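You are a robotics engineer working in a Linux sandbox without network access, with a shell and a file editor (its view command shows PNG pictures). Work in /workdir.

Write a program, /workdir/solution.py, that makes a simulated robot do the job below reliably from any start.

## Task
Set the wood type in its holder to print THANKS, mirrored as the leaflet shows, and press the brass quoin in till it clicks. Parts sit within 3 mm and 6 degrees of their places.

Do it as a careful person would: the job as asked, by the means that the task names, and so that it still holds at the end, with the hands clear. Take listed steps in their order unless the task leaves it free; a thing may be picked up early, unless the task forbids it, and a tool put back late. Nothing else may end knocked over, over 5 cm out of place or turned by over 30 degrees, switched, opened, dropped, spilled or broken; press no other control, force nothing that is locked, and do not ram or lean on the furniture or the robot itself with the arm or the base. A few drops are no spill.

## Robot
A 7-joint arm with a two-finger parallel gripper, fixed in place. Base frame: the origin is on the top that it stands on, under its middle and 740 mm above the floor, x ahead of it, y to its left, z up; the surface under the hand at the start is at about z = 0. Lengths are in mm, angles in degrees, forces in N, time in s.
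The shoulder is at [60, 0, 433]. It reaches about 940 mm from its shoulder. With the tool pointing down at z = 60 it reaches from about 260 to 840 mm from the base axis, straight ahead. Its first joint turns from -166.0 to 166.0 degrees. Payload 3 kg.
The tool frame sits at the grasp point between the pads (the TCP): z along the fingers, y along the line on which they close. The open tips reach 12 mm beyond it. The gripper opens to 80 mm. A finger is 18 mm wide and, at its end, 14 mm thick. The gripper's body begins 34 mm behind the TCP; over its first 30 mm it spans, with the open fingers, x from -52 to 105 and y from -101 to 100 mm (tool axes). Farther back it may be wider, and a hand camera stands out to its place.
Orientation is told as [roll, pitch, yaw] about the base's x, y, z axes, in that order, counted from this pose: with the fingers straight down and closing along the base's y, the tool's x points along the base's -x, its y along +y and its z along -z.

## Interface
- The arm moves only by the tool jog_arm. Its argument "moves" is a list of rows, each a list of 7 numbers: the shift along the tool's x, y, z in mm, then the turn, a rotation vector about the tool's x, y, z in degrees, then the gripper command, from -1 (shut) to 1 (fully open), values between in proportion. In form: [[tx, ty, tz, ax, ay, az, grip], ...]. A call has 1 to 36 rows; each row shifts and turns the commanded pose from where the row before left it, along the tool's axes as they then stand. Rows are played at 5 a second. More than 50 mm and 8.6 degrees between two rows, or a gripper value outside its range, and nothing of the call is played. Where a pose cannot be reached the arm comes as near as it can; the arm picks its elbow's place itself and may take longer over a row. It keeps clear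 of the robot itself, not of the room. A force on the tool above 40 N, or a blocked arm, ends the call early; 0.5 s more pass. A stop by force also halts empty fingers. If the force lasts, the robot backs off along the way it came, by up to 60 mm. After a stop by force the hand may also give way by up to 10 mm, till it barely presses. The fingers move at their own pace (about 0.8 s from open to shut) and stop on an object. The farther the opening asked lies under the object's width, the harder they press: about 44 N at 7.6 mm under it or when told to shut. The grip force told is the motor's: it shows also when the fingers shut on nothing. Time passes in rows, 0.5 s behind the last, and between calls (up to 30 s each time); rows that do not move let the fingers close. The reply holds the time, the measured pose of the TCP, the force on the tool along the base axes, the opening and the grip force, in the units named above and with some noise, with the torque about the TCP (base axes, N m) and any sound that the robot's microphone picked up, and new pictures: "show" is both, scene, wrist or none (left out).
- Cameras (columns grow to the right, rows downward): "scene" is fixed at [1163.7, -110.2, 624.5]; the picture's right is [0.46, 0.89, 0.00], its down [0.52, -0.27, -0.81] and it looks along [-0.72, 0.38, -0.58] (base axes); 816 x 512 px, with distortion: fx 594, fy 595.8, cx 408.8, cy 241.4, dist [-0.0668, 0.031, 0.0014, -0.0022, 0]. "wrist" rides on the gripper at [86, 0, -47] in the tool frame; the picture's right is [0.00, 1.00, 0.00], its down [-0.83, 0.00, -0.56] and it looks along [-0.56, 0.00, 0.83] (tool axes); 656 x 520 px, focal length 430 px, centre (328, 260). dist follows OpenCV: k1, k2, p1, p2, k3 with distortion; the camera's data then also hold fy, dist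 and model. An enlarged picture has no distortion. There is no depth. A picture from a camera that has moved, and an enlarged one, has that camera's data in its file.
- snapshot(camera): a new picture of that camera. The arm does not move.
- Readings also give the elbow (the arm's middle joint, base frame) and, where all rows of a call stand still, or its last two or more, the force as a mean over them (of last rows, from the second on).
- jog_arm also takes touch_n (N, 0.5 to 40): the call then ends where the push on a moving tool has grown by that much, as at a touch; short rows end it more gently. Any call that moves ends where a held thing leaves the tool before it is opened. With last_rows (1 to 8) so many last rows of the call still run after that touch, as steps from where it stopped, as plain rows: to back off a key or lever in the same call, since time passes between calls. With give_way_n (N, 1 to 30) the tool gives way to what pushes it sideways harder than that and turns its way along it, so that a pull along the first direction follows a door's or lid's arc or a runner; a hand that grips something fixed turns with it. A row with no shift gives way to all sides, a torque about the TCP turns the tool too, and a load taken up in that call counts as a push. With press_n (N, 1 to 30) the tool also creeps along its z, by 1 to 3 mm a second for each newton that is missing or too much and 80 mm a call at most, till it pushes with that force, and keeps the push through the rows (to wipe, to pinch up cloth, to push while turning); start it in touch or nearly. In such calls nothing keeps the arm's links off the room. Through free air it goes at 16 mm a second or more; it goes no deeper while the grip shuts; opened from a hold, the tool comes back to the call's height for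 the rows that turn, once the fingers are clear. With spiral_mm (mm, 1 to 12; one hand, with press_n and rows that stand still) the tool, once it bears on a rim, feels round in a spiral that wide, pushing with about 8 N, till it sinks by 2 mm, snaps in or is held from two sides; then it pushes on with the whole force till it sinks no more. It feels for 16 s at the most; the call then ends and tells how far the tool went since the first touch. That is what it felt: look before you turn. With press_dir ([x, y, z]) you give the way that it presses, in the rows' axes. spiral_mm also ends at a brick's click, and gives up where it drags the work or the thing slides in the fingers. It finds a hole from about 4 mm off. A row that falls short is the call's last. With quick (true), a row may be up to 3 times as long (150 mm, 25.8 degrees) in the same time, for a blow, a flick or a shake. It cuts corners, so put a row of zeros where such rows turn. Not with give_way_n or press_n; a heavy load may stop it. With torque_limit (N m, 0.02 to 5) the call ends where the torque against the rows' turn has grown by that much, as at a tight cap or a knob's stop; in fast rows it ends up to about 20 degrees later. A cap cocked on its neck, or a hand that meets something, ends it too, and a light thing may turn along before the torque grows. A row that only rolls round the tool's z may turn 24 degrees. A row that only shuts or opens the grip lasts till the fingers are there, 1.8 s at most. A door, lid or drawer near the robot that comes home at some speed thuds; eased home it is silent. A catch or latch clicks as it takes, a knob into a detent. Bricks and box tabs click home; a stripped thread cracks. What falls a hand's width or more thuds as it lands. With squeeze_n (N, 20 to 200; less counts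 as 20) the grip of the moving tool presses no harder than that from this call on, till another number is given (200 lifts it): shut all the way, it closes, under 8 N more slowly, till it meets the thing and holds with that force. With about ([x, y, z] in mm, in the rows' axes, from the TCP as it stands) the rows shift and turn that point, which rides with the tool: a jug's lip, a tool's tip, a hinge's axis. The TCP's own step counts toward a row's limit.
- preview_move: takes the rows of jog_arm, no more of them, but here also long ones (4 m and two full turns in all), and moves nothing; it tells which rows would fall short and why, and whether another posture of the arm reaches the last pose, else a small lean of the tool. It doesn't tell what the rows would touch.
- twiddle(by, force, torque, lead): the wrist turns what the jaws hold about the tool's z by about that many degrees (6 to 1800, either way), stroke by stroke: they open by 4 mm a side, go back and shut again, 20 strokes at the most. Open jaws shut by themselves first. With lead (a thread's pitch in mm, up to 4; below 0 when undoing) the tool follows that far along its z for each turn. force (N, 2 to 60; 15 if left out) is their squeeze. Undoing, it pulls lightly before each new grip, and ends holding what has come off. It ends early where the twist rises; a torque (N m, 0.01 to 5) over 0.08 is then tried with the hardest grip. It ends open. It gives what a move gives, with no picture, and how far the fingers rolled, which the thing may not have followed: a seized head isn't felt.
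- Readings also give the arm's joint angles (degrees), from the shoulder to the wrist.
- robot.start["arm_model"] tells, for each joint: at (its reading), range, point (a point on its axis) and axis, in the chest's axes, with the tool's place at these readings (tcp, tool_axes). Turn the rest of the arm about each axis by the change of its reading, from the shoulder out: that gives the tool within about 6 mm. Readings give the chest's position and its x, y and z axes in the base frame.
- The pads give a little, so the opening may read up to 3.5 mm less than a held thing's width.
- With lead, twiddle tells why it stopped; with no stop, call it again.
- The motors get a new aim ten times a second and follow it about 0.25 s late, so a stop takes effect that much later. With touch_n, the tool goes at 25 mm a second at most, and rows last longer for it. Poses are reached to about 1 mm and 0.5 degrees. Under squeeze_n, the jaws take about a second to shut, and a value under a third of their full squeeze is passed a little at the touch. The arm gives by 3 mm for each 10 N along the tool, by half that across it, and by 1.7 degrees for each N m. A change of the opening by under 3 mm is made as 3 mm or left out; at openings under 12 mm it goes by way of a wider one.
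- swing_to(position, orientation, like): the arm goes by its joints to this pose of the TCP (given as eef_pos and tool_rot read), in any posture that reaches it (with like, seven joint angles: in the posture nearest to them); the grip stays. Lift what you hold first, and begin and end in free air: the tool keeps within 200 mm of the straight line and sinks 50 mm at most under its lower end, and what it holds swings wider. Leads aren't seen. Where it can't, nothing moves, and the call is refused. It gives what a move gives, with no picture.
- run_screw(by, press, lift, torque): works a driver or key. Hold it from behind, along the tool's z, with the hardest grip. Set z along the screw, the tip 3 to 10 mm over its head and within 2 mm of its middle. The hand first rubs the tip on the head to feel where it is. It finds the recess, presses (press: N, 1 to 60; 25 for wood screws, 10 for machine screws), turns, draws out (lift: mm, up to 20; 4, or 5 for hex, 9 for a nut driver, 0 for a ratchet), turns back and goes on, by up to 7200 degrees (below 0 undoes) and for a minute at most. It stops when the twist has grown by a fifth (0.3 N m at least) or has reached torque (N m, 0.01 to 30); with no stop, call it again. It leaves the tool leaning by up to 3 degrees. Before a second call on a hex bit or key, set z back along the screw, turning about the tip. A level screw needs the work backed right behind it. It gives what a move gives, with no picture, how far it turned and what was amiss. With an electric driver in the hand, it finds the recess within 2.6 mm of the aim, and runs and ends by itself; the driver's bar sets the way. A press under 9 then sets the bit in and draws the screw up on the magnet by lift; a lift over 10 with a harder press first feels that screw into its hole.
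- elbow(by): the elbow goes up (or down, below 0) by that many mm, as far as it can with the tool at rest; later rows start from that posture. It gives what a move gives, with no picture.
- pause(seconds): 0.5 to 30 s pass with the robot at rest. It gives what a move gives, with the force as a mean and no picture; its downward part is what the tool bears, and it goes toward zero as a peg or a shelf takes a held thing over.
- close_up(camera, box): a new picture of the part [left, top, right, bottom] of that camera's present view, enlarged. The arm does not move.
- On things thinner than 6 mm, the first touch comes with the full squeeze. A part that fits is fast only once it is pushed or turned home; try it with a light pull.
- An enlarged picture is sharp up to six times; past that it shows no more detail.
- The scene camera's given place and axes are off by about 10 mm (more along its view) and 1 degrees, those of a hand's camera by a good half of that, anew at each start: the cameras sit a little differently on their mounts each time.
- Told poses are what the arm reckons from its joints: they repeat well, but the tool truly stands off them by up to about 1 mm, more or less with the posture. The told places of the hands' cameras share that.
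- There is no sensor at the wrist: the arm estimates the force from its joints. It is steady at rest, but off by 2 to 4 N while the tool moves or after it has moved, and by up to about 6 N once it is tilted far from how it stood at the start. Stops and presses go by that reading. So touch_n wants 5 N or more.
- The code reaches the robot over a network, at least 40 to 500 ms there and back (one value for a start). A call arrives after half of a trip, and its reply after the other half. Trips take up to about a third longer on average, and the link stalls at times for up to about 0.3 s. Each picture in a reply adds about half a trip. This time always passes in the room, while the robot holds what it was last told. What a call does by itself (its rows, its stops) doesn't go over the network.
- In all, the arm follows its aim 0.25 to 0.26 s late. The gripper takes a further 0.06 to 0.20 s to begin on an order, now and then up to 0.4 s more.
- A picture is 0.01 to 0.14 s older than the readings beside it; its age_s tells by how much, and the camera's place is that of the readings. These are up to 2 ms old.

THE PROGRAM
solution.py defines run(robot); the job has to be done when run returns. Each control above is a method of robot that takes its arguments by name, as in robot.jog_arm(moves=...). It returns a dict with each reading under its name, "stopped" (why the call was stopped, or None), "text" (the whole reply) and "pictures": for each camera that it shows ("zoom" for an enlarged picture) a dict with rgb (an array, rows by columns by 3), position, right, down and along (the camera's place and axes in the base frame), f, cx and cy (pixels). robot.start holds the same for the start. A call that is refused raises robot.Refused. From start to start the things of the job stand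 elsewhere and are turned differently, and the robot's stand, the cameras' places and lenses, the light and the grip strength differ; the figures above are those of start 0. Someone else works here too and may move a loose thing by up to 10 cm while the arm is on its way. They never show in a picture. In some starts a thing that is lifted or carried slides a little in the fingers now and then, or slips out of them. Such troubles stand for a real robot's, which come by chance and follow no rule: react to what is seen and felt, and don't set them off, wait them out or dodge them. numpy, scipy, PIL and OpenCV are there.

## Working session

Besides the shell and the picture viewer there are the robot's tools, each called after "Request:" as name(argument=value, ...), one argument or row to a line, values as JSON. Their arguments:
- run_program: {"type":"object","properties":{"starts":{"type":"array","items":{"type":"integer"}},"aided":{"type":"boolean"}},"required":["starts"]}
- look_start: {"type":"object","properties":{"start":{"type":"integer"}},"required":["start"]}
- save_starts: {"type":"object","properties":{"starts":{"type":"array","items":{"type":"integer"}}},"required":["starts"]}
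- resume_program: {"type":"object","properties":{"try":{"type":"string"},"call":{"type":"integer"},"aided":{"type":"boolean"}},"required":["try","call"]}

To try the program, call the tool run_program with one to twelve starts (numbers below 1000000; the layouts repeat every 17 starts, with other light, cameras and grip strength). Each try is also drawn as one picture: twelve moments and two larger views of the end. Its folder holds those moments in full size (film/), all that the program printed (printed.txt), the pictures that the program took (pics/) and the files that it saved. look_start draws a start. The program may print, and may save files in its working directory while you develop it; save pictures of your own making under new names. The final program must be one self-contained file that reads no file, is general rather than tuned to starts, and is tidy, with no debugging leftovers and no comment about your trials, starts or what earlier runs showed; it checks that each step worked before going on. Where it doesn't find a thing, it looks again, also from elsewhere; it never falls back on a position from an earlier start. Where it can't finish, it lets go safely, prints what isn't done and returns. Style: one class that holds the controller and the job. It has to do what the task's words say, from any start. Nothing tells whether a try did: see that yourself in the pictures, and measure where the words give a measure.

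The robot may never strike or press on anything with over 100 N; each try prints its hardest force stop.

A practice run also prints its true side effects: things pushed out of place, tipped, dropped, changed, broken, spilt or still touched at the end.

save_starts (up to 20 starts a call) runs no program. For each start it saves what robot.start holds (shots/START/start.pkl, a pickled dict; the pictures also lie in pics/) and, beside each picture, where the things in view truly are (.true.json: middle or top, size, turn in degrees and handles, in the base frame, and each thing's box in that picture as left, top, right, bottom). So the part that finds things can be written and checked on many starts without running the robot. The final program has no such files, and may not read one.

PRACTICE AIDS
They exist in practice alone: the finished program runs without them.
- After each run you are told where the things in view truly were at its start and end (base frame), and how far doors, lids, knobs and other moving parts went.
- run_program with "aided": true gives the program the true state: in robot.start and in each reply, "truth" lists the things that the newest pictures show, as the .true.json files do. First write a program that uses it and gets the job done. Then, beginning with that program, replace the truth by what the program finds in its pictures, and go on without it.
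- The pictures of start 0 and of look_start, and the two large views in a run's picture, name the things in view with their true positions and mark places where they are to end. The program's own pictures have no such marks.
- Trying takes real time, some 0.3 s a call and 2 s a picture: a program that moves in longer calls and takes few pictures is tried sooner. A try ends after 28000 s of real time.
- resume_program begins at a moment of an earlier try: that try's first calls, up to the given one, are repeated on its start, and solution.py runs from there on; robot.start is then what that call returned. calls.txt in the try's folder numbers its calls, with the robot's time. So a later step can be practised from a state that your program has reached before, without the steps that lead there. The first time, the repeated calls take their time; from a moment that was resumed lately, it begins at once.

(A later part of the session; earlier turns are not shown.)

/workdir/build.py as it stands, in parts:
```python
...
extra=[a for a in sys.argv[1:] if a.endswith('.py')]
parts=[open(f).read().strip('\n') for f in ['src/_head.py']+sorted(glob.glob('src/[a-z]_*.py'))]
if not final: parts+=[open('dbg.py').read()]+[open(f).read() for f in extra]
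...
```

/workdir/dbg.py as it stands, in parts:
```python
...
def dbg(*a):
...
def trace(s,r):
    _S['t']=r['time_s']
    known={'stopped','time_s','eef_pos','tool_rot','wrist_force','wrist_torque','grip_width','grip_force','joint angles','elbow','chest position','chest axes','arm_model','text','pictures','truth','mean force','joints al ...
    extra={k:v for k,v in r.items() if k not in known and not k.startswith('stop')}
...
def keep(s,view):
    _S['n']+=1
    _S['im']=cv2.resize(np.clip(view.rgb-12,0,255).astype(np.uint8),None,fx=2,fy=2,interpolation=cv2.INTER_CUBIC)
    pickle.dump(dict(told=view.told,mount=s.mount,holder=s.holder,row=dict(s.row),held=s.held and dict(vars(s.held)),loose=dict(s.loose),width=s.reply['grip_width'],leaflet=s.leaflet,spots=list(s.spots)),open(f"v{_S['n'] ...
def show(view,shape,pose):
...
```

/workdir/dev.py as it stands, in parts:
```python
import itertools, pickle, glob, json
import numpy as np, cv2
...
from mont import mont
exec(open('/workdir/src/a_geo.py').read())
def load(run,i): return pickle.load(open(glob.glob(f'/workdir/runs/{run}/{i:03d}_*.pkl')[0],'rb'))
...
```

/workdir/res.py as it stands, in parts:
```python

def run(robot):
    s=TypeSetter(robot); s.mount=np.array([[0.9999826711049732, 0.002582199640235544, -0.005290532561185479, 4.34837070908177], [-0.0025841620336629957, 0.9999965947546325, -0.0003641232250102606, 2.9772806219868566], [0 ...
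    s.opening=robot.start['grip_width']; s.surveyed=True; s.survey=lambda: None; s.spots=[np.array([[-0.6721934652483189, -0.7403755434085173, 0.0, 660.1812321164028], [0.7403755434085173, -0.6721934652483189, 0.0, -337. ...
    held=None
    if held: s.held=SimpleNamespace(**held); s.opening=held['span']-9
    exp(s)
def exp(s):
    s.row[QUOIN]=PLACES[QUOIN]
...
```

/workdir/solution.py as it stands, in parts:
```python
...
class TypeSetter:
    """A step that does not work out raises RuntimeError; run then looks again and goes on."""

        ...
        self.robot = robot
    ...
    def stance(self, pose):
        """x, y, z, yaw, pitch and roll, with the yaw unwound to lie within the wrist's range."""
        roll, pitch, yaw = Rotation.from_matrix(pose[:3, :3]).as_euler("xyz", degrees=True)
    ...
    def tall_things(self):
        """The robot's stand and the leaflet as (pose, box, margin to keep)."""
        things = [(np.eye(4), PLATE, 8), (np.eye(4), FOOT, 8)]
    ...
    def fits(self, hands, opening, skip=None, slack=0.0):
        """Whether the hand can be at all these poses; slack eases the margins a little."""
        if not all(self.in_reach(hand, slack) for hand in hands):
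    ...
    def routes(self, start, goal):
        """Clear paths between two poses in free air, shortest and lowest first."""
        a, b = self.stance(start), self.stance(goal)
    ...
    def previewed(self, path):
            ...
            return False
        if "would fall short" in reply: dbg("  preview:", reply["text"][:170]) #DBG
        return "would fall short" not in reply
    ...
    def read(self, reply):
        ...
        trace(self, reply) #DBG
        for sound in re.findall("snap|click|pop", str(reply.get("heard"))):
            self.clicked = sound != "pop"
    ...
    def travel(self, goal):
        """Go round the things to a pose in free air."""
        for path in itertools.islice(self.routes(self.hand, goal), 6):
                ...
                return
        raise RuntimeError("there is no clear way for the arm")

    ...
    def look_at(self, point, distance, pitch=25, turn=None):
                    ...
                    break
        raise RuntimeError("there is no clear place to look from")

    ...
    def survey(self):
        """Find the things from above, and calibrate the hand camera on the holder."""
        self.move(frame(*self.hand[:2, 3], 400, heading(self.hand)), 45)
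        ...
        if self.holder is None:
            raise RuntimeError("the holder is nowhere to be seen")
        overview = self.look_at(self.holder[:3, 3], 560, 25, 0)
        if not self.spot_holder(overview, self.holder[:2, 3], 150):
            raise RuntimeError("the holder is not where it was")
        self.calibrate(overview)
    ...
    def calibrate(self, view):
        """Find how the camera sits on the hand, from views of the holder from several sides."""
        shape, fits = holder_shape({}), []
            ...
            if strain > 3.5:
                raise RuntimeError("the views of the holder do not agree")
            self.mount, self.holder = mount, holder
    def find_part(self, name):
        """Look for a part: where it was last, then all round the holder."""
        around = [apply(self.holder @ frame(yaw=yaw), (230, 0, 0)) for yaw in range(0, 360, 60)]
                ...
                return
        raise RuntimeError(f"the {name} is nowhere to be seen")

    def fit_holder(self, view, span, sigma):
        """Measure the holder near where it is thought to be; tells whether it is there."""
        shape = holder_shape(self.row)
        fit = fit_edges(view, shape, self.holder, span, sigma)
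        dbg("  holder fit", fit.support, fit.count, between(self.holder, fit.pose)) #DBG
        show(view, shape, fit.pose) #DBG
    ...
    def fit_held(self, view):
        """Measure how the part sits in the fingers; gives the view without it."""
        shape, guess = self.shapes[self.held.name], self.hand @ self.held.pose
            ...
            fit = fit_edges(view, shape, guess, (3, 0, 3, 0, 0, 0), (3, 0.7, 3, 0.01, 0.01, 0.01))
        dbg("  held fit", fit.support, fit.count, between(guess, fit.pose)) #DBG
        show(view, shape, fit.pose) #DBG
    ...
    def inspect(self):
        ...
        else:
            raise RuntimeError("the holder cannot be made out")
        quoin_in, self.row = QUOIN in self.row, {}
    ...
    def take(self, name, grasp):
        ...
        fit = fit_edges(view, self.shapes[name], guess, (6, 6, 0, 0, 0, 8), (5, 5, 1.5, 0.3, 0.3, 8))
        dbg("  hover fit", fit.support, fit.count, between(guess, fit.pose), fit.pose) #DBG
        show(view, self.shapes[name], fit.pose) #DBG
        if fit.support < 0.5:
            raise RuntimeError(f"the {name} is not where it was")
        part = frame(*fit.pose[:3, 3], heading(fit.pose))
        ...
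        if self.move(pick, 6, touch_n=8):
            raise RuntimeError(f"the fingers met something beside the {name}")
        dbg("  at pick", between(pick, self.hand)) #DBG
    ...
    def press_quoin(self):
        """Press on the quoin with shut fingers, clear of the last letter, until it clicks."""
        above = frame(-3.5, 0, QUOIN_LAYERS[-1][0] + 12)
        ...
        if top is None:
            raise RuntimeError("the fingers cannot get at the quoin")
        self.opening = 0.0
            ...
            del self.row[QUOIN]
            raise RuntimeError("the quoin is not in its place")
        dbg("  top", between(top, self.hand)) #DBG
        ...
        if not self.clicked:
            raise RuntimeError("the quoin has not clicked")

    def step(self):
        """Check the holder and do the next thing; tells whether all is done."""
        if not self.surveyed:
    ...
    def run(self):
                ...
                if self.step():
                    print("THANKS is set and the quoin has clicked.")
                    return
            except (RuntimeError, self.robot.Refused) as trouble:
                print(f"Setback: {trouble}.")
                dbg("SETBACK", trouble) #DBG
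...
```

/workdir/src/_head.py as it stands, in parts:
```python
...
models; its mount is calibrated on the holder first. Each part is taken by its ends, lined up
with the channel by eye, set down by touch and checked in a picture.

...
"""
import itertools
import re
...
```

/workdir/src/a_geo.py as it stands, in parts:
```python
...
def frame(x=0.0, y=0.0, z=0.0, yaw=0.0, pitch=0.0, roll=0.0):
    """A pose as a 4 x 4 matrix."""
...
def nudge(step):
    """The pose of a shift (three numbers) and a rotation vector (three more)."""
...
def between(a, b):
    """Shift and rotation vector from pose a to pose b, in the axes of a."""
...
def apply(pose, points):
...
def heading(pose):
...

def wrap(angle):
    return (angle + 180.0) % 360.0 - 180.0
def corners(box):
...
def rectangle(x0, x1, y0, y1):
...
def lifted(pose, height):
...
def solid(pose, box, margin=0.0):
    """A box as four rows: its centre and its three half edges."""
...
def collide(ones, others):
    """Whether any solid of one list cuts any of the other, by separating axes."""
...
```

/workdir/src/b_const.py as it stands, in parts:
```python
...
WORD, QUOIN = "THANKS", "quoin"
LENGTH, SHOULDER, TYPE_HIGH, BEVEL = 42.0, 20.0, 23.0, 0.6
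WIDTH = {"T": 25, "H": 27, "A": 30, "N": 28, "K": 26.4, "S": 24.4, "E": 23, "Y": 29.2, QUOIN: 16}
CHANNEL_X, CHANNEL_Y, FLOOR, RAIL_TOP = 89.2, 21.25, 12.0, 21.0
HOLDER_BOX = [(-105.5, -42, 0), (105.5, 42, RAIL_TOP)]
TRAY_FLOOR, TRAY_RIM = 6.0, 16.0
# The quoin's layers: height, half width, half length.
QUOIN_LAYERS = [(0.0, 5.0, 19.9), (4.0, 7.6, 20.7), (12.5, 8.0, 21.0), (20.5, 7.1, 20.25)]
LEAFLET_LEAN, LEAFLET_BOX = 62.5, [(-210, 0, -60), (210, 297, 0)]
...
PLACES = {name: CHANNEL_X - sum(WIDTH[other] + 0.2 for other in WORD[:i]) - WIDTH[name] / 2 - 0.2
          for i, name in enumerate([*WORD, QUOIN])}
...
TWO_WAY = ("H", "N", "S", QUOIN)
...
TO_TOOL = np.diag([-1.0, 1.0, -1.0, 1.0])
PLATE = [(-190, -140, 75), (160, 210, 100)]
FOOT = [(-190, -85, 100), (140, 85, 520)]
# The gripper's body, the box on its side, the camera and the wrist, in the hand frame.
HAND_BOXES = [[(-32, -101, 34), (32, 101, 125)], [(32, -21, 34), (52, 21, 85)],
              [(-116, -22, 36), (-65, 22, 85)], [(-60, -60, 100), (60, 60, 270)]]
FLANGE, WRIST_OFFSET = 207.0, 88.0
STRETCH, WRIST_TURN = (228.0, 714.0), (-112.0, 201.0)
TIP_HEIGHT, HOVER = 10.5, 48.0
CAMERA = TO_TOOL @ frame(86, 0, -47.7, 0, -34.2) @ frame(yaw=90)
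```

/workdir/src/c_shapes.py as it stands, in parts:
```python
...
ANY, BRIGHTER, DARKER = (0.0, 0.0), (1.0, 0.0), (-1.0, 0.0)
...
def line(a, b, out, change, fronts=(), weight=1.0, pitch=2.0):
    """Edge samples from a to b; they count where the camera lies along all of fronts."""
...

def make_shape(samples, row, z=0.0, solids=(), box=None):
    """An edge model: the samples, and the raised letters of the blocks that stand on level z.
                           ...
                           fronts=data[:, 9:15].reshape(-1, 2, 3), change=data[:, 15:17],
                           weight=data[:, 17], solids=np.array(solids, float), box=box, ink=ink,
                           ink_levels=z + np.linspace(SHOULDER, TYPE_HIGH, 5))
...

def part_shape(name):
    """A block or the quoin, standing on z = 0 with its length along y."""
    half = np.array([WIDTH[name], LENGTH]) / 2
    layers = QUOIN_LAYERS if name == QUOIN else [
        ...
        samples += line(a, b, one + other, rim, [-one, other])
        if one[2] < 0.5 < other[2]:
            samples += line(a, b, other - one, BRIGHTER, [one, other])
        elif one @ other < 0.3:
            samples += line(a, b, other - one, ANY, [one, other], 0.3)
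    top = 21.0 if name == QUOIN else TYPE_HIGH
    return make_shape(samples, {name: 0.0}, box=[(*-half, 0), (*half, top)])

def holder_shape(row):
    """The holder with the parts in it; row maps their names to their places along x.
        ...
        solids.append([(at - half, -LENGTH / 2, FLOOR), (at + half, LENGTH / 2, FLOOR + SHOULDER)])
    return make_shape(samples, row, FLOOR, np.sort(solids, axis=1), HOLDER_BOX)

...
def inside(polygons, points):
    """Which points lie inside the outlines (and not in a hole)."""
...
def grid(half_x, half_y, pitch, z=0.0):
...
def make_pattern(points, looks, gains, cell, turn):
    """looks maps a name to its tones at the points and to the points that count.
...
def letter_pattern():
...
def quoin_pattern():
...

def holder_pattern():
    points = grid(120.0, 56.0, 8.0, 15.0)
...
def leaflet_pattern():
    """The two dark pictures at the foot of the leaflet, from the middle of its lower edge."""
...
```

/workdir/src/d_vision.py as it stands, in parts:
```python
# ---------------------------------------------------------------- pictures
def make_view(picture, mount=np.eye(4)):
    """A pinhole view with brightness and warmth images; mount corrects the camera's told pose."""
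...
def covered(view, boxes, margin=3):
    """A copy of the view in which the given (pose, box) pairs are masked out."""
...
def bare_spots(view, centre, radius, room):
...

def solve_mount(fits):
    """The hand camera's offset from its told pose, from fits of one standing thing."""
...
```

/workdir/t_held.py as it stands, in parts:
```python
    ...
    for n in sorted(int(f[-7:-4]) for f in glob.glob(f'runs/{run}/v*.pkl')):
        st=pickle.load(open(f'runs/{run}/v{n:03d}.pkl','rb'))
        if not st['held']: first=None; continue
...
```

View /tmp/m.png

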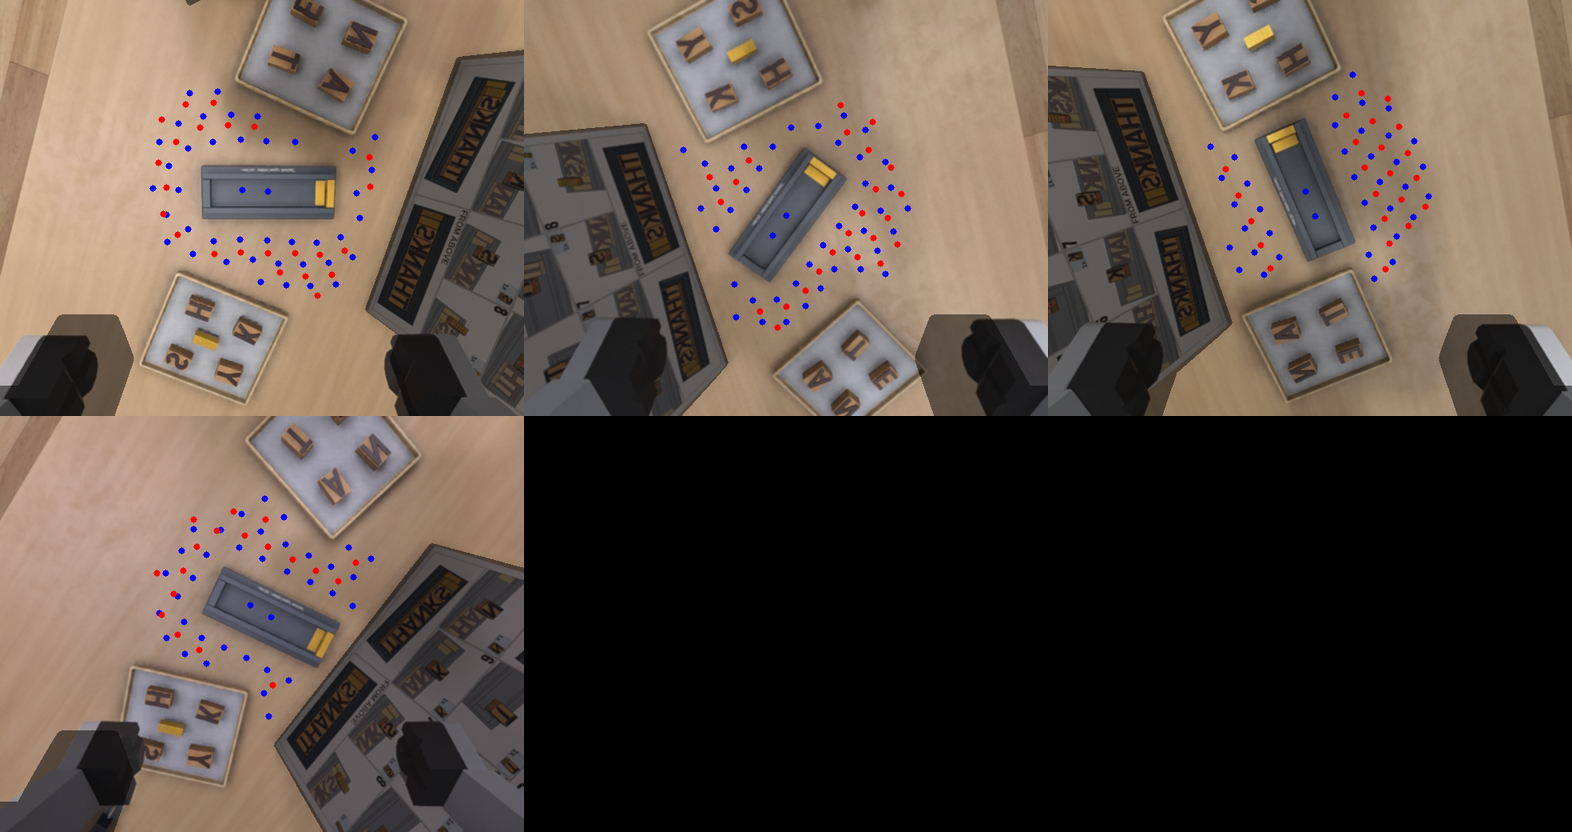

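```bash
cd /workdir; cp -r src /tmp/src_old; python3 - <<'E'
p='src/a_geo.py'; s=open(p).read()
s=s.replace('''def wrap(angle):''','''def tilt(pose):
    return np.degrees(np.arccos(np.clip(pose[2, 2], -1, 1)))


def wrap(angle):''')
open(p,'w').write(s)

p='src/b_const.py'; s=open(p).read()
s=s.replace("PLATE = [(-190, -140, 75), (160, 210, 100)]","PLATE = [(-190, -130, 75), (140, 205, 100)]")
s=s.replace("FOOT = [(-190, -85, 100), (140, 85, 520)]","FOOT = [(-190, -85, 100), (135, 85, 520)]")
s=s.replace("[(-116, -22, 36), (-65, 22, 85)]","[(-112, -22, 36), (-65, 22, 85)]")
s=s.replace("TRAY_FLOOR, TRAY_RIM","BRASS_END = [(-103, -23, FLOOR), (-72, 23, RAIL_TOP)]\nTRAY_FLOOR, TRAY_RIM")
open(p,'w').write(s)

p='src/c_shapes.py'; s=open(p).read()
s=s.replace('''def part_shape(name):
    """A block or the quoin, standing on z = 0 with its length along y."""
''','''def part_box(name):
    """The box round a block or the quoin, standing on z = 0 with its length along y."""
    x, y = WIDTH[name] / 2, LENGTH / 2
    return [(-x, -y, 0.0), (x, y, QUOIN_HIGH if name == QUOIN else TYPE_HIGH)]


def upward(pose):
    """The axis of a pose that points most nearly up."""
    return tuple(np.sign(pose[2, :3]) * (np.arange(3) == abs(pose[2, :3]).argmax()))


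@functools.lru_cache
def part_shape(name, up=(0, 0, 1)):
    """A block or the quoin; the face towards up is the brightest."""
''')
s=s.replace('''        if one[2] < 0.5 < other[2]:
            samples += line(a, b, other - one, BRIGHTER, [one, other])
''','''        if (one @ up < 0.5) != (other @ up < 0.5):
            change = BRIGHTER if one @ up < 0.5 else DARKER
            samples += line(a, b, other - one, change, [one, other])
''')
s=s.replace('''    top = 21.0 if name == QUOIN else TYPE_HIGH
    return make_shape(samples, {name: 0.0}, box=[(*-half, 0), (*half, top)])''','''    return make_shape(samples, {name: 0.0})''')
s=s.replace("solids=(), box=None):","solids=()):").replace(" box=box, ink=ink,"," ink=ink,").replace("np.sort(solids, axis=1), HOLDER_BOX)","np.sort(solids, axis=1))")
s=s.replace('''def holder_pattern():''','''def lump_pattern():
    """Anything of a part's size that is darker or warmer than the ground."""
    points = grid(24.0, 32.0, 4.0, 14.0)
    lump = inside([rectangle(-9, 9, -19, 19)], points)
    clear = ~inside([rectangle(-17, 17, -25, 25)], points)
    return make_pattern(points, {"lump": (lump[:, None] * (-0.35, 0.35, 0), lump | clear)},
                        (1, 1, 0), 1.5, 15)


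def holder_pattern():''')
open(p,'w').write(s)
p='src/b_const.py'; s=open(p).read()
s=s.replace("LENGTH, SHOULDER, TYPE_HIGH, BEVEL = 42.0, 20.0, 23.0, 0.6","LENGTH, SHOULDER, TYPE_HIGH, BEVEL, QUOIN_HIGH = 42.0, 20.0, 23.0, 0.6, 21.0")
open(p,'w').write(s)
p='src/_head.py'; s=open(p).read()
s=s.replace("import itertools","import functools\nimport itertools")
open(p,'w').write(s)

p='src/d_vision.py'; s=open(p).read()
s=s.replace('''def solve_mount(fits):''','''def fit_part(view, name, guess, shift, turn):
    """Fit a loose part that is within shift and turn of the guess; it may lean on something."""
    up = upward(guess)
    shape, vertical = part_shape(name, up), np.abs(up)
    span = np.r_[np.full(3, shift), turn * vertical]
    best = fit_edges(view, shape, guess, span, np.r_[5 - 2 * vertical, 0.3 + 8 * vertical])
    if 0.1 < best.support < 0.7:
        top = frame(*apply(guess, np.mean(part_box(name), axis=0)) + (0, 0, 10))
        for lean, side in itertools.product((12, 26), range(0, 360, 45)):
            pivot = top @ frame(yaw=side)
            leaning = lifted(pivot @ frame(pitch=lean) @ inv(pivot) @ guess, lean / 5)
            fit = fit_edges(view, shape, leaning, span, (5, 5, 5, 8, 8, 8))
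            if fit.support > max(best.support + 0.05, 0.5):
                best = fit
    return best


def solve_mount(fits):''')
open(p,'w').write(s)
E
cat > src/e_hand.py <<'E'
# ---------------------------------------------------------------- the hand
def finger_boxes(opening):
    half = opening / 2
    return [np.sort([(-x, side * half, low), (x, side * (half + thick), high)], axis=0)
            for side in (-1, 1) for x, thick, low, high in ((9, 14, -12, 8), (10.5, 27, 8, 34))]


def resting(name, pose):
    """How a part lies: the level frame under its middle, and its size along that frame's axes."""
    low, high = np.array(part_box(name))
    up = abs(pose[2, :3]).argmax()
    along = 0 if up == 1 else 1
    size = (high - low)[[3 - up - along, along, up]]
    yaw = np.degrees(np.arctan2(-pose[0, along], pose[1, along]))
    return frame(*apply(pose, (low + high) / 2) - (0, 0, size[2] / 2), yaw), tuple(size)


@functools.lru_cache
def make_grasps(size):
    """The ways to take a box of this size, plainest first, as poses of the hand in its frame.

    A square grasp holds the box flat by its ends, with the fingertips above the holder's rails.
    """
    grasps = []
    tips = max(size[2] - 12.5, min(TIP_HEIGHT, size[2] - 10))
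    for side, pitch, twist, slide, play in itertools.product(
            (0, 180, 90, 270), (0, 8, -8, 15, -15, -20, 22, 30, 36), (0, 12, -12, 24, -24),
            (0, -0.22, 0.22), (16, 8)):
        if twist and slide:
            continue
        other, span = size[:2] if side % 180 == 0 else size[1::-1]
        lean, skew = np.radians([abs(pitch), abs(twist)])
        height = tips + 12 * np.cos(lean) + 9 * np.sin(lean)
        grasps.append(SimpleNamespace(
            pose=frame(yaw=side) @ frame(slide * other, 0, height, twist, pitch), side=side,
            span=span, opening=min(80.0, span + play + other * np.sin(skew)),
            square=side % 180 == 0 and not twist,
            cost=max(pitch, -1.5 * pitch) + 2.5 * abs(twist) + 65 * abs(slide) + 2 * (16 - play)))
    return sorted(grasps, key=lambda grasp: grasp.cost)


def landings(name, in_hand):
    """Poses of the hand for letting go of a part over the origin, best first.

    A part that lies over is rolled a quarter turn towards upright; where the hand would then
    meet the ground first, the part falls the last bit.
    """
    part = apply(in_hand, corners(part_box(name)))
    body = np.concatenate([corners(box) for box in HAND_BOXES + finger_boxes(LENGTH)])
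    options = []
    for pitch in range(-20, 77, 3):
        hand = frame(pitch=pitch)
        points = apply(hand, part)
        lowest = points[:, 2].min()
        fall = max(0.0, lowest + 8 - apply(hand, body)[:, 2].min())
        quarters, lean = divmod(tilt(hand @ in_hand), 90)
        options.append(SimpleNamespace(
            pose=frame(*-points.mean(axis=0)[:2], fall - lowest) @ hand, fall=fall,
            cost=100 * quarters + lean ** 2 / (2 * WIDTH[name]) + fall))
    return sorted(options, key=lambda option: option.cost)


def blend(stops, step):
    """Poses through the stops (x, y, z, yaw, pitch, roll), each within one row of the last."""
    path = [frame(*stops[0])]
    for a, b in zip(stops, stops[1:]):
        count = int(np.ceil(max(norm((b - a)[:3]) / step, abs(b - a)[3:].sum() / 7.5, 1)))
        path += [frame(*(a + (b - a) * (i + 1) / count)) for i in range(count)]
    return path
E
cat > src/g_job.py <<'E'
# ---------------------------------------------------------------- the controller and the job
class TypeSetter:
    """A step that does not work out raises RuntimeError; run then looks again and goes on."""

    def __init__(self, robot):
        self.robot = robot
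        self.reply = self.hand = None
        self.clicked = self.surveyed = False
        self.read(robot.start)
        self.shoulder = np.add(robot.start["chest position"], robot.start["arm_model"]["point"][0])
        self.opening = 80.0
        self.mount = np.eye(4)
        self.patterns = {"letter": letter_pattern(), QUOIN: quoin_pattern(), "lump": lump_pattern(),
                         "holder": holder_pattern(), "leaflet": leaflet_pattern()}
        self.holder = self.leaflet = None
        self.loose = {}     # the poses of the parts that lie about
        self.row = {}       # the places of the parts that are set
        self.held = None    # the part in the fingers: its name, its span and its pose in the hand
        self.trail = {}     # where each part was last known to be
        self.bare = []      # spots on the table where a part can be put down
        self.shunned = collections.Counter()    # added cost of the grasps that have failed

    # ------------------------------------------------------------ what is within reach
    def stance(self, pose):
        """x, y, z, yaw, pitch and roll, with the yaw unwound to lie within the wrist's range."""
        roll, pitch, yaw = Rotation.from_matrix(pose[:3, :3]).as_euler("xyz", degrees=True)
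        x, y = (pose[:3, 3] - self.shoulder)[:2]
        middle = np.degrees(np.arctan2(y, x)) + np.mean(WRIST_TURN)
        return np.r_[pose[:3, 3], middle + wrap(yaw - middle), pitch, roll]

    def in_reach(self, hand, slack):
        x, y, z = (self.shoulder - apply(hand, (0, 0, FLANGE))) @ hand[:3, :3]
        stretch = np.hypot(np.hypot(x, y) - WRIST_OFFSET, z)
        middle = np.mean(WRIST_TURN)
        turn = middle + wrap(-np.degrees(np.arctan2(-y, -x)) - middle)
        return (STRETCH[0] - slack < stretch < STRETCH[1] + slack / 4
                and WRIST_TURN[0] - slack < turn < WRIST_TURN[1] + slack)

    def tall_things(self):
        """The robot's stand and the leaflet as (pose, box, margin to keep)."""
        things = [(np.eye(4), PLATE, 3), (np.eye(4), FOOT, 8)]
        if self.leaflet is not None:
            things.append((self.leaflet @ frame(roll=LEAFLET_LEAN), LEAFLET_BOX, 12))
        return things

    def obstacles(self, skip=None, slack=0.0):
        things = self.tall_things()
        if self.holder is not None:
            things.append((self.holder, HOLDER_BOX, 0.5))
            things += [(self.place(name), part_box(name), 1.0) for name in self.row if name != skip]
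        things += [(pose, part_box(name), 2.5) for name, pose in self.loose.items() if name != skip]
        return [solid(pose, box, max(margin - slack, 0)) for pose, box, margin in things]

    def fits(self, hands, opening, skip=None, slack=0.0, ground=TRAY_RIM + 3):
        """Whether the hand can be at all these poses; slack eases the margins a little."""
        if not all(self.in_reach(hand, slack) for hand in hands):
            return False
        body = [solid(np.eye(4), box, 3.0) for box in HAND_BOXES]
        fingers = [solid(np.eye(4), box) for box in finger_boxes(opening)]
        hands = np.array(hands)
        solids = np.array(body + fingers)[None] @ hands[:, None, :3, :3].swapaxes(2, 3)
        solids[:, :, 0] += hands[:, None, :3, 3]
        heights = solids[:, :len(body), :, 2]
        return ((heights[..., 0] - abs(heights[..., 1:]).sum(axis=2)).min() > ground - slack
                and not collide(solids.reshape(-1, 4, 3), self.obstacles(skip, slack)))

    def routes(self, start, goal):
        """Clear paths between two poses in free air, shortest and lowest first."""
        a, b = self.stance(start), self.stance(goal)
        low = max(a[2], b[2])
        detours = [np.r_[centre[:2] + apply(frame(yaw=yaw), (out, 0, 0))[:2], z]
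                   for centre in (a, (a + b) / 2, b) for z in {low, max(low, 170), max(low, 400)}
                   for out, yaw in [(0, 0), *itertools.product((70, 160), range(0, 360, 45))]]
        detours.sort(key=lambda via: norm(via - a[:3]) + norm(via - b[:3]) + via[2])
        for stops in [[a, b]] + [[a, np.r_[via, a[3:]], np.r_[via, b[3:]], b] for via in detours]:
            if self.fits([frame(*stop) for stop in stops[1:]], self.opening, slack=4):
                path = blend(stops, 30 if self.held else 45)
                if self.fits(path[1:], self.opening, slack=4):
                    yield path

    def rows(self, path):
        tools = [pose @ TO_TOOL for pose in path]
        return [[*map(float, between(a, b)), float(self.opening / 40 - 1)]
                for a, b in zip(tools, tools[1:])]

    def previewed(self, *legs):
        """Whether the robot itself finds that it can follow these paths one after the other."""
        most = 32 // sum(len(leg) > 1 for leg in legs)
        path = [leg[i] for leg in legs
                for i in np.unique(np.linspace(0, len(leg) - 1, most).round().astype(int))]
        try:
            reply = self.listen(self.robot.preview_move(moves=self.rows(path)))
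        except self.robot.Refused:
            return False
        if "would fall short" in reply: dbg("  preview:", reply["text"][:170]) #DBG
        return "would fall short" not in reply

    def reachable(self, *poses):
        """Whether the arm can come down from above on each of these poses in turn."""
        legs, start = [], self.hand
        for pose in poses:
            legs += [next(self.routes(start, lifted(pose, HOVER)), None), [pose]]
            start = lifted(pose, HOVER)
        return all(legs) and self.previewed(*legs)

    # ------------------------------------------------------------ moving
    def listen(self, reply):
        for sound in re.findall("snap|click|pop", str(reply.get("heard"))):
            self.clicked = sound != "pop" and QUOIN in self.row
        return reply

    def read(self, reply):
        roll, pitch, yaw = reply["tool_rot"]
        self.reply, self.hand = self.listen(reply), frame(*reply["eef_pos"], yaw, pitch, roll)
        trace(self, reply) #DBG

    def play(self, path, **options):
        """Follow a path; tells whether a touch that was asked for has ended it."""
        rows = self.rows([*path, path[-1]])
        for first in range(0, len(rows), 36):
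            self.read(self.robot.jog_arm(moves=rows[first:first + 36], **options))
            self.check_hold()
            if self.reply["stopped"]:
                if "touch_n" not in options:
                    raise RuntimeError(f"the arm was stopped ({self.reply['stopped']})")
                return True
        return False

    def move(self, goal, step=20.0, **options):
        """Go straight to a pose nearby."""
        a, b = self.stance(self.hand), self.stance(goal)
        b[3] = a[3] + wrap(b[3] - a[3])
        return self.play(blend([a, b], step), **options)

    def travel(self, goal):
        """Go round the things to a pose in free air."""
        path = next(filter(self.previewed, itertools.islice(self.routes(self.hand, goal), 6)), None)
        if path is None:
            raise RuntimeError("there is no clear way for the arm")
        self.play(path)
        if norm(between(self.hand, goal)[:3]) > 2.0:
            self.move(goal)

    def set_fingers(self, opening):
        self.opening = opening
        self.play([self.hand] * 4)

    def check_hold(self):
        if self.held and self.reply["grip_width"] < self.held.span - 5:
            name, self.held = self.held.name, None
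            self.trail[name] = self.hand[:3, 3] * (1, 1, 0)
            raise RuntimeError(f"the {name} is not in the fingers any more")

    # ------------------------------------------------------------ seeing
    def look(self):
        """A view from the hand camera at rest, with the fingers and the stand masked out."""
        self.read(self.robot.pause(seconds=0.5))
        self.check_hold()
        picture = self.listen(self.robot.snapshot(camera="wrist"))["pictures"]["wrist"]
        view = make_view(picture, self.mount)
        self.hand = view.told @ inv(CAMERA)
        keep(self, view) #DBG
        boxes = [(self.hand, box) for box in finger_boxes(self.reply["grip_width"])]
        margin = 60 if np.array_equal(self.mount, np.eye(4)) else 6
        return covered(view, boxes + [(np.eye(4), PLATE)], margin)

    def look_at(self, point, distance, pitch=25, turn=0):
        """View a point from a clear pose; turn is the hand's yaw from its present one."""
        x, y = (point - self.shoulder)[:2]
        outward = np.degrees(np.arctan2(y, x))
        wanted = heading(self.hand) + turn
        options = sorted(
            itertools.product((1, 1.3, 0.75, 1.8), {pitch, 34, 20, 5, -8, -20},
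                              (wanted, *(outward + np.arange(-90, 200, 30)))),
            key=lambda o: 80 * abs(o[0] - 1) + abs(o[1] - pitch) + abs(wrap(o[2] - wanted)) / 4)
        tries = 0
        for scale, lean, yaw in options:
            camera = frame(*point, yaw, lean) @ CAMERA
            camera[:3, 3] = point - scale * distance * camera[:3, 2]
            hand = camera @ inv(CAMERA)
            sight = solid(camera, [(-15, -15, 0), (15, 15, scale * distance - 60)])
            if (hand[2, 3] > 75 and self.fits([hand], self.opening)
                    and not collide([sight], [solid(*thing) for thing in self.tall_things()])):
                path = next(self.routes(self.hand, hand), None)
                if path and self.previewed(path):
                    self.play(path)
                    return self.look()
                tries += 1
                if tries > 12:
                    break
        raise RuntimeError("there is no clear place to look from")

    def outward(self, point):
        """The turn of the hand after which it faces away from the robot above a point."""
        x, y = (point - self.shoulder)[:2]
        return np.degrees(np.arctan2(y, x)) - heading(self.hand)

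    def without_known(self, view):
        return covered(view, [(pose, box) for pose, box, _ in self.tall_things()])

    def spot_leaflet(self, view, centre, radius):
        hits = search(view, self.patterns["leaflet"], centre, radius, 0.0, 0.65)
        if hits:
            self.leaflet = hits[0].pose
            dbg("leaflet", hits[0].score, self.leaflet @ frame(0, 95)) #DBG

    def spot_holder(self, view, centre, radius):
        hits = search(self.without_known(view), self.patterns["holder"], centre, radius, 0.0, 0.55)
        if hits:
            self.holder = hits[0].pose
            dbg("  holder", hits[0].score, self.holder) #DBG
        return bool(hits)

    def spot_parts(self, view, centre, radius):
        """Note the loose parts that the view shows face up within radius of centre."""
        view = covered(self.without_known(view),
                       [(self.place(name), part_box(name)) for name in self.row], 0)
        hits = (search(view, self.patterns["letter"], centre, radius, TRAY_FLOOR, 0.55)
                + search(covered(view, [(self.holder, BRASS_END)]), self.patterns[QUOIN],
                         centre, radius, TRAY_FLOOR, 0.55))
        found = {}
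        for hit in hits:
            if hit.name not in self.row and hit.score + 1 > found.get(hit.name, (0,))[0]:
                fit = fit_part(view, hit.name, hit.pose, 4, 4)
                dbg("  part", hit.name, hit.score, fit.support, fit.pose, tilt(fit.pose)) #DBG
                if hit.score + fit.support > found.get(hit.name, (1.25,))[0]:
                    found[hit.name] = hit.score + fit.support, fit.pose
        self.loose.update({name: pose for name, (_, pose) in found.items()})

    def survey(self):
        """Find the things from above, and calibrate the hand camera on the holder."""
        self.move(frame(*self.hand[:2, 3], 400, heading(self.hand)), 45)
        self.holder = None
        view = make_view(self.robot.snapshot(camera="scene")["pictures"]["scene"])
        centre = (500, 0)
        for azimuth in (30, -30, 0, 70, -70, None):
            self.spot_leaflet(view, centre, 750)
            self.spot_holder(view, centre, 650)
            if azimuth is None or self.holder is not None and self.leaflet is not None:
                break
            centre = self.shoulder * (1, 1, 0) + apply(frame(yaw=azimuth), (520, 0, 0))
            view = self.look_at(centre, 600, 20, self.outward(centre))
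        if self.holder is None:
            raise RuntimeError("the holder is nowhere to be seen")
        centre = self.holder[:3, 3]
        overview = self.look_at(centre, 560, 25, self.outward(centre))
        if not self.spot_holder(overview, centre, 150):
            raise RuntimeError("the holder is not where it was")
        self.calibrate(overview)
        overview.pose = overview.told @ self.mount
        if self.leaflet is not None:
            self.spot_leaflet(overview, self.leaflet[:3, 3], 120)
        self.spot_parts(overview, centre, 450)
        self.bare = bare_spots(self.without_known(overview), centre, 200, ROOM)
        self.surveyed = True

    def calibrate(self, view):
        """Find how the camera sits on the hand, from views of the holder from several sides."""
        shape, fits = holder_shape({}), []
        centre = apply(self.holder, (0, 0, FLOOR))
        for stop in (None, (230, 34, 0), (260, 10, -80), (240, 0, 0), (260, 10, 90)):
            if stop:
                view = self.look_at(centre, *stop[:2], self.outward(centre) + stop[2])
            fits.append(fit_edges(view, shape, self.holder, (14, 14, 12, 0, 0, 2),
                                  (8, 8, 8, 1, 1, 2)))
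            if fits[-1].support < 0.45:
                raise RuntimeError("the holder is not where it was")
            mount, holder, strain = solve_mount(fits)
            dbg("cal", fits[-1].support, strain, between(np.eye(4), mount), holder) #DBG
            if strain > 3.5:
                raise RuntimeError("the views of the holder do not agree")
            self.mount, self.holder = mount, holder

    def find_part(self, name):
        """Look for a part: where it was last, then all round the holder."""
        around = [apply(self.holder @ frame(yaw=yaw), (230, 0, 0)) for yaw in range(0, 360, 60)]
        stops = [(self.trail[name], 280, 170)] if name in self.trail else []
        stops += [(self.holder[:3, 3], 560, 450)] + [(point, 400, 250) for point in around]
        for point, distance, radius in stops:
            try:
                view = self.look_at(point, distance, 30)
            except RuntimeError:
                continue
            self.spot_parts(view, point, radius)
            if name in self.loose:
                return
        raise RuntimeError(f"the {name} is nowhere to be seen")

    def fit_holder(self, view, span, sigma):
        """Measure the holder near where it is thought to be; tells whether it is there."""
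        shape = holder_shape(self.row)
        fit = fit_edges(view, shape, self.holder, span, sigma)
        dbg("  holder fit", fit.support, fit.count, between(self.holder, fit.pose)) #DBG
        show(view, shape, fit.pose) #DBG
        if fit.support > 0.5:
            self.holder = frame(*fit.pose[:3, 3], heading(fit.pose))
        return fit.support > 0.5

    def fit_held(self, view):
        """Measure how the part sits in the fingers; gives the view without it."""
        name, guess = self.held.name, self.hand @ self.held.pose
        fit = fit_edges(view, part_shape(name), guess, (7, 0, 7, 0, 14, 0),
                        (3, 0.7, 3, 0.01, 5, 0.01))
        change = between(guess, fit.pose)
        dbg("  held fit", fit.support, fit.count, change) #DBG
        show(view, part_shape(name), fit.pose) #DBG
        if fit.support < 0.45:
            self.held.square = False
            raise RuntimeError(f"the {name} does not sit right in the fingers")
        has_slid = norm(change[:3]) > 2.2 or abs(change[4]) > 3.0
        self.held.pose = self.held.pose @ nudge(change * (1 if has_slid else (0, 1, 0, 0, 0, 0)))
        return covered(view, [(fit.pose, part_box(name))], 6)

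    def view_holder(self, turn=0):
        """A close view down on the holder, which is measured in it; it may have been moved."""
        for distance in (230, 400, 230, 560, 230):
            centre = apply(self.holder, (0, 0, FLOOR))
            view = self.look_at(centre, distance, 34, turn)
            if self.held:
                view = covered(view, [(self.hand @ self.held.pose, part_box(self.held.name))], 10)
            if (self.spot_holder(view, centre, 0.5 * distance)
                    and self.fit_holder(view, (6, 6, 0, 0, 0, 3), (4, 4, 0.7, 0.1, 0.1, 2))
                    and distance == 230 and norm(self.holder[:2, 3] - centre[:2]) < 20):
                return view
        raise RuntimeError("the holder cannot be made out")

    def inspect(self):
        """Note which letters stand in their places; one that seems amiss gets a second look."""
        if not self.held:
            self.opening = 80.0
        standing = {}
        for turn in (0, 90):
            view = self.view_holder(turn)
            for name in WORD:
                place, face = self.holder @ frame(PLACES[name], 0, FLOOR), make_shape([], {name: 0})
                fit = fit_edges(view, face, place, (4, 0, 0, 0, 0, 0), (4, 1, 4, 2, 2, 2))
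                off = between(place, fit.pose)
                if fit.support > 0.4: dbg("  row", name, fit.support, off) #DBG
                if fit.support > 0.7 and (abs(off) < (2.5, 1.5, 4.5, 4, 4, 3)).all():
                    show(view, face, fit.pose) #DBG
                    standing[name] = PLACES[name] + off[0]
                    self.trail[name] = place[:3, 3]
                    self.loose.pop(name, None)
            if set(self.row) <= {*standing, QUOIN}:
                break
        self.row = {**standing, **{name: at for name, at in self.row.items() if name == QUOIN}}

    # ------------------------------------------------------------ planning
    def place(self, name):
        return self.holder @ frame(self.row.get(name, PLACES[name]), 0, FLOOR)

    def puts(self, name, in_hand, slack=0.0):
        """The poses of the hand that set a part, held in this way, in its place."""
        poses = [self.place(name) @ frame(yaw=yaw) @ inv(in_hand)
                 for yaw in ((0, 180) if name in TWO_WAY else (0,))]
        return [put for put in poses
                if self.fits([put, lifted(put, HOVER + 10)], LENGTH + 10, name, slack)
                and self.fits([put], LENGTH, name, slack)]

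    def can_take(self, name, base, grasp, slack=0.0):
        pick = base @ grasp.pose
        return self.fits([pick, lifted(pick, HOVER)], grasp.opening, name, slack)

    def plan(self, name):
        """The best grasp for a loose part, and whether it can go straight to its place with it."""
        part = self.loose[name]
        base, size = resting(name, part)
        options = []
        for grasp in make_grasps(size):
            if len(options) > 60 and grasp.cost > min(option[0] for option in options) + 30:
                break
            if self.can_take(name, base, grasp):
                pick, cost = base @ grasp.pose, grasp.cost + self.shunned[name, grasp.side]
                if grasp.square and tilt(part) < 6:
                    options += [(cost + abs(self.stance(put) - self.stance(pick))[3] / 100, grasp,
                                 [pick, put]) for put in self.puts(name, inv(grasp.pose))]
                rolling = 4 * landings(name, inv(pick) @ part)[0].cost if tilt(part) > 45 else 0
                options.append((cost + 60 + rolling, grasp, [pick]))
        for cost, grasp, poses in sorted(options, key=lambda option: option[0])[:60]:
            if self.reachable(*poses):
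                dbg("plan", name, cost, len(poses), self.stance(grasp.pose)[:5], "pick", self.stance(poses[0])[:4], "put", self.stance(poses[-1])[:4]) #DBG
                return grasp, len(poses) > 1
        raise RuntimeError(f"the fingers cannot get at the {name}")

    def stopovers(self):
        """Bare spots and poses for letting go of the held part, easiest to go on from first."""
        name, obstacles = self.held.name, self.obstacles()
        onward = list(itertools.islice(
            (grasp for grasp in make_grasps(resting(name, np.eye(4))[1])
             if grasp.square and self.puts(name, inv(grasp.pose))), 12))
        spots = [spot for spot in self.bare
                 if not collide([solid(frame(*spot), [(-40, -40, 0), (40, 40, 20)])], obstacles)]
        options = []
        for landing, spot, yaw in itertools.product(landings(name, self.held.pose)[:3:2], spots,
                                                    range(0, 360, 30)):
            put = frame(*spot, yaw) @ landing.pose
            if self.fits([put, lifted(put, HOVER)], self.held.span + 16, ground=2):
                base = frame(*spot, heading(resting(name, put @ self.held.pose)[0]))
                then = next((g.cost for g in onward if self.can_take(name, base, g)), 200)
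                way = abs(self.stance(put) - self.stance(self.hand))
                options.append((landing.cost + then + norm(way[:2]) / 20 + way[3] / 20,
                                spot, put, landing.fall))
        return [option[1:] for option in sorted(options, key=lambda option: option[0])]

    # ------------------------------------------------------------ the job
    def take(self, name):
        """Pick up a loose part, after a last look at it from just above."""
        grasp, straight = self.plan(name)
        self.opening = grasp.opening
        self.travel(lifted(resting(name, self.loose[name])[0] @ grasp.pose, HOVER))
        guess = self.loose.pop(name)
        self.trail[name] = guess[:3, 3] * (1, 1, 0)
        self.shunned[name, grasp.side] += 15
        view = self.look()
        fit = fit_part(view, name, guess, 7, 8)
        dbg("  hover fit", fit.support, fit.count, between(guess, fit.pose), fit.pose, tilt(fit.pose)) #DBG
        show(view, part_shape(name), fit.pose) #DBG
        base = resting(name, fit.pose)[0]
        if fit.support < 0.5 or upward(fit.pose) != upward(guess):
            raise RuntimeError(f"the {name} is not where it was")
        if not self.can_take(name, base, grasp, 2.0):
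            self.loose[name] = fit.pose
            raise RuntimeError(f"there is no room for the fingers at the {name}")
        pick = base @ grasp.pose
        self.move(lifted(pick, 20))
        if self.move(pick, 6, touch_n=8) and self.hand[2, 3] > pick[2, 3] + 2.5:
            self.shunned.update({(name, grasp.side): 60, (name, (grasp.side + 180) % 360): 60})
            raise RuntimeError(f"the fingers met something beside the {name}")
        dbg("  at pick", between(pick, self.hand)) #DBG
        self.set_fingers(grasp.span - 9)
        flat = tilt(fit.pose) < 6
        self.held = SimpleNamespace(
            name=name, span=grasp.span, pose=inv(self.hand) @ fit.pose,
            square=straight and flat and self.reply["grip_width"] < grasp.span + 1.5)
        if flat:
            self.held.pose = inv(grasp.pose)
        self.check_hold()
        self.shunned[name, grasp.side] -= 15
        self.move(lifted(self.hand, HOVER))

    def let_go(self):
        held, self.held = self.held, None
        self.trail[held.name] = (self.hand @ held.pose)[:3, 3] * (1, 1, 0)
        self.set_fingers(min(max(held.span, self.reply["grip_width"]) + 10, 80.0))
        self.move(lifted(self.hand, 20), 10)
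        self.move(lifted(self.hand, HOVER - 10))

    def set_down(self):
        """Put the held part on the table, to take it afresh."""
        for spot, put, fall in self.stopovers()[:40]:
            if self.reachable(put):
                dbg("set down", self.held.name, self.stance(put), fall) #DBG
                self.travel(lifted(put, HOVER))
                self.move(lifted(put, 18))
                touched = self.move(lifted(put, -2 if fall else -10), 3, touch_n=6)
                if self.hand[2, 3] < put[2, 3] + 10 and (touched or fall):
                    return self.let_go()
                self.bare = [other for other in self.bare if other is not spot]
                raise RuntimeError("the table is not bare where it seemed to be")
        raise RuntimeError(f"there is no spot to put the {self.held.name} down")

    def insert(self, put):
        """Line the held part up with the channel, lower it in and slide it up to the row."""
        name = self.held.name
        yaw = heading(inv(self.holder) @ put @ self.held.pose)
        turned = frame(yaw=180 * (abs(yaw) > 90))
        later = [other for other in self.row if PLACES[other] < PLACES[name]]
        gap = 0.0 if later or name == QUOIN else 3.5

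        def aim(gap, height):
            return self.place(name) @ frame(-gap, 0, height) @ turned @ inv(self.held.pose)

        def offset():
            return between(self.place(name), self.hand @ self.held.pose @ turned)

        self.travel(aim(gap, HOVER + 10))
        for _ in range(5):
            view = self.fit_held(self.look())
            if not self.fit_holder(view, (0, 2, 0, 0, 0, 0.6), (0.7, 2, 0.5, 0.1, 0.1, 0.7)):
                raise RuntimeError("the holder is not where it was")
            if not self.fits([aim(0, 0)], LENGTH + 10, name, 4):
                self.held.square = False
                raise RuntimeError(f"the {name} has slid too far in the fingers")
            x, y, z, _, pitch, yaw = offset()
            dbg("  off", offset()) #DBG
            if z < 20 and (abs(np.r_[x + gap, y, pitch, yaw]) < (1.5, 0.6, 2, 0.5)).all():
                break
            if z > 30:
                self.move(aim(gap, 30))
            self.move(aim(max(gap, 1.0), 13), 5, touch_n=8)
        for force in (7, 14):
            self.move(aim(gap, -3), 3, touch_n=force)
            dbg("  depth", offset()) #DBG
            if offset()[2] < (5.5 if name == QUOIN else 3.0):
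                break
        else:
            self.held.misses = getattr(self.held, "misses", 0) + 1
            self.held.square = self.held.misses < 2
            raise RuntimeError(f"the {name} has not gone into the channel")
        if gap:
            self.move(aim(-1.5, offset()[2] + 0.3), 1, touch_n=6)
            dbg("  slid", offset()) #DBG
        self.row[name] = PLACES[name]
        self.let_go()

    def deliver(self):
        """Set the held part in its place, or put it down if that cannot be done as it is held."""
        puts = self.puts(self.held.name, self.held.pose, 2.0) if self.held.square else []
        for put in sorted(puts, key=lambda put: abs(self.stance(put) - self.stance(self.hand))[3]):
            if self.reachable(put):
                return self.insert(put)
        self.set_down()

    def press_quoin(self):
        """Press on the quoin with shut fingers, clear of the last letter, until it clicks."""
        tops = [frame(-3.5, 0, QUOIN_LAYERS[-1][0] + 12, yaw) for yaw in (0, 180)]
        tops.sort(key=lambda top: abs(wrap(heading(inv(self.hand) @ self.holder @ top))))
        self.opening = 0.0
        top = next((top for top in tops if self.fits([self.place(QUOIN) @ top], 0, QUOIN)
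                    and self.reachable(self.place(QUOIN) @ top)), None)
        if top is None:
            raise RuntimeError("the fingers cannot get at the quoin")
        self.travel(lifted(self.place(QUOIN) @ top, HOVER))
        if not self.fit_holder(self.look(), (2, 2, 0, 0, 0, 0.6), (2, 2, 0.5, 0.1, 0.1, 0.7)):
            raise RuntimeError("the holder is not where it was")
        top = self.place(QUOIN) @ top
        self.move(lifted(top, 25))
        if not self.move(lifted(top, -5), 3, touch_n=6) or self.hand[2, 3] > top[2, 3] + 7:
            del self.row[QUOIN]
            raise RuntimeError("the quoin is not in its place")
        dbg("  top", between(top, self.hand)) #DBG
        for force in (20, 26, 32):
            self.move(lifted(self.hand, -14), 1, touch_n=force)
            dbg("  pressed", force, between(top, self.hand)) #DBG
            if self.clicked:
                break
        self.move(lifted(self.hand, HOVER), 10)
        if not self.clicked:
            raise RuntimeError("the quoin has not clicked")

    def undone(self):
        return [name for name in PLACES if name not in self.row]

    def step(self):
        """Check the holder and do the next thing; tells whether all is done."""
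        if not self.surveyed:
            self.survey()
        if self.held:
            if self.held.square:
                self.view_holder()
            self.deliver()
        self.inspect()
        if self.clicked:
            if self.undone():
                raise RuntimeError("the line is locked, but not every letter can be made out")
            return True
        if not self.undone():
            self.press_quoin()
            return False
        name = self.undone()[0]
        if name not in self.loose:
            self.find_part(name)
        self.take(name)
        self.deliver()
        return False

    def back_off(self):
        """Get the hand up and away from the things."""
        with contextlib.suppress(RuntimeError, self.robot.Refused):
            if self.hand[2, 3] < 75:
                self.move(frame(z=85 - self.hand[2, 3]) @ self.hand)

    def give_up(self):
        """Put down what is held, get the hand clear and tell what is not done."""
        if self.held:
            with contextlib.suppress(RuntimeError, self.robot.Refused):
                self.set_down()
        if self.held:
            with contextlib.suppress(RuntimeError, self.robot.Refused):
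                self.move(lifted(self.hand, 15 - self.hand[2, 3]), 5, touch_n=6)
                self.let_go()
        self.back_off()
        missing = [f"the {name} is not set" for name in self.undone()]
        print("Not done:", ", ".join(missing + ["the quoin has not clicked"] * (not self.clicked)))

    def run(self):
        most_set = idle_steps = 0
        while idle_steps < 14:
            try:
                if self.step():
                    print("THANKS is set and the quoin has clicked.")
                    return
            except (RuntimeError, self.robot.Refused) as trouble:
                print(f"Setback: {trouble}.")
                dbg("SETBACK", trouble) #DBG
                self.back_off()
            idle_steps = 0 if len(self.row) > most_set else idle_steps + 1
            most_set = max(most_set, len(self.row))
        self.give_up()


def run(robot):
    TypeSetter(robot).run()
E
python3 - <<'E'
p='/workdir/src/_head.py'; s=open(p).read()
s=s.replace("import functools","import collections\nimport contextlib\nimport functools")
open(p,'w').write(s)
p='/workdir/src/b_const.py'; s=open(p).read()
s=s.replace("TIP_HEIGHT, HOVER = 10.5, 48.0","TIP_HEIGHT, HOVER, ROOM = 10.5, 48.0, 56")
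open(p,'w').write(s)
p='/workdir/dbg.py'; s=open(p).read()
s=s.replace("spots=list(s.spots)","bare=list(s.bare),trail=dict(s.trail)")
open(p,'w').write(s)
p='/workdir/dev.py'; s=open(p).read()
s=s.replace("import itertools,","import functools, collections, contextlib, re, itertools,")
open(p,'w').write(s)
E
cat > mkres.py <<'E'
import sys,pickle,numpy as np
run,n=sys.argv[1],int(sys.argv[2]); st=pickle.load(open(f'runs/{run}/v{n:03d}.pkl','rb'))
def lit(v):
    if isinstance(v,np.ndarray): return f'np.array({v.tolist()})'
    if isinstance(v,dict): return '{'+','.join(f'{k!r}:{lit(x)}' for k,x in v.items())+'}'
    if isinstance(v,list): return '['+','.join(map(lit,v))+']'
    return repr(v.item()) if isinstance(v,np.generic) else repr(v)
code=sys.argv[3] if len(sys.argv)>3 else 's.run()'
if code.endswith('.py'): code=open(code).read()
open('res.py','w').write(f'''
def run(robot):
    s=TypeSetter(robot); s.mount={lit(st['mount'])}; s.holder={lit(st['holder'])}; s.leaflet={lit(st['leaflet'])}; s.loose={lit(st['loose'])}; s.row={lit(st['row'])}
    s.opening=robot.start['grip_width']; s.surveyed=True; s.bare={lit(st['bare'])}; s.trail={lit(st['trail'])}
    held={lit(st['held'])}
    if held: s.held=SimpleNamespace(**held); s.opening=held['span']-9
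'''+''.join('    '+l+'\n' for l in code.splitlines()))
E
python3 build.py; python3 -m pyflakes solution.py 2>&1 | head
```

```text
1312 lines
python3.13: No module named pyflakes
```

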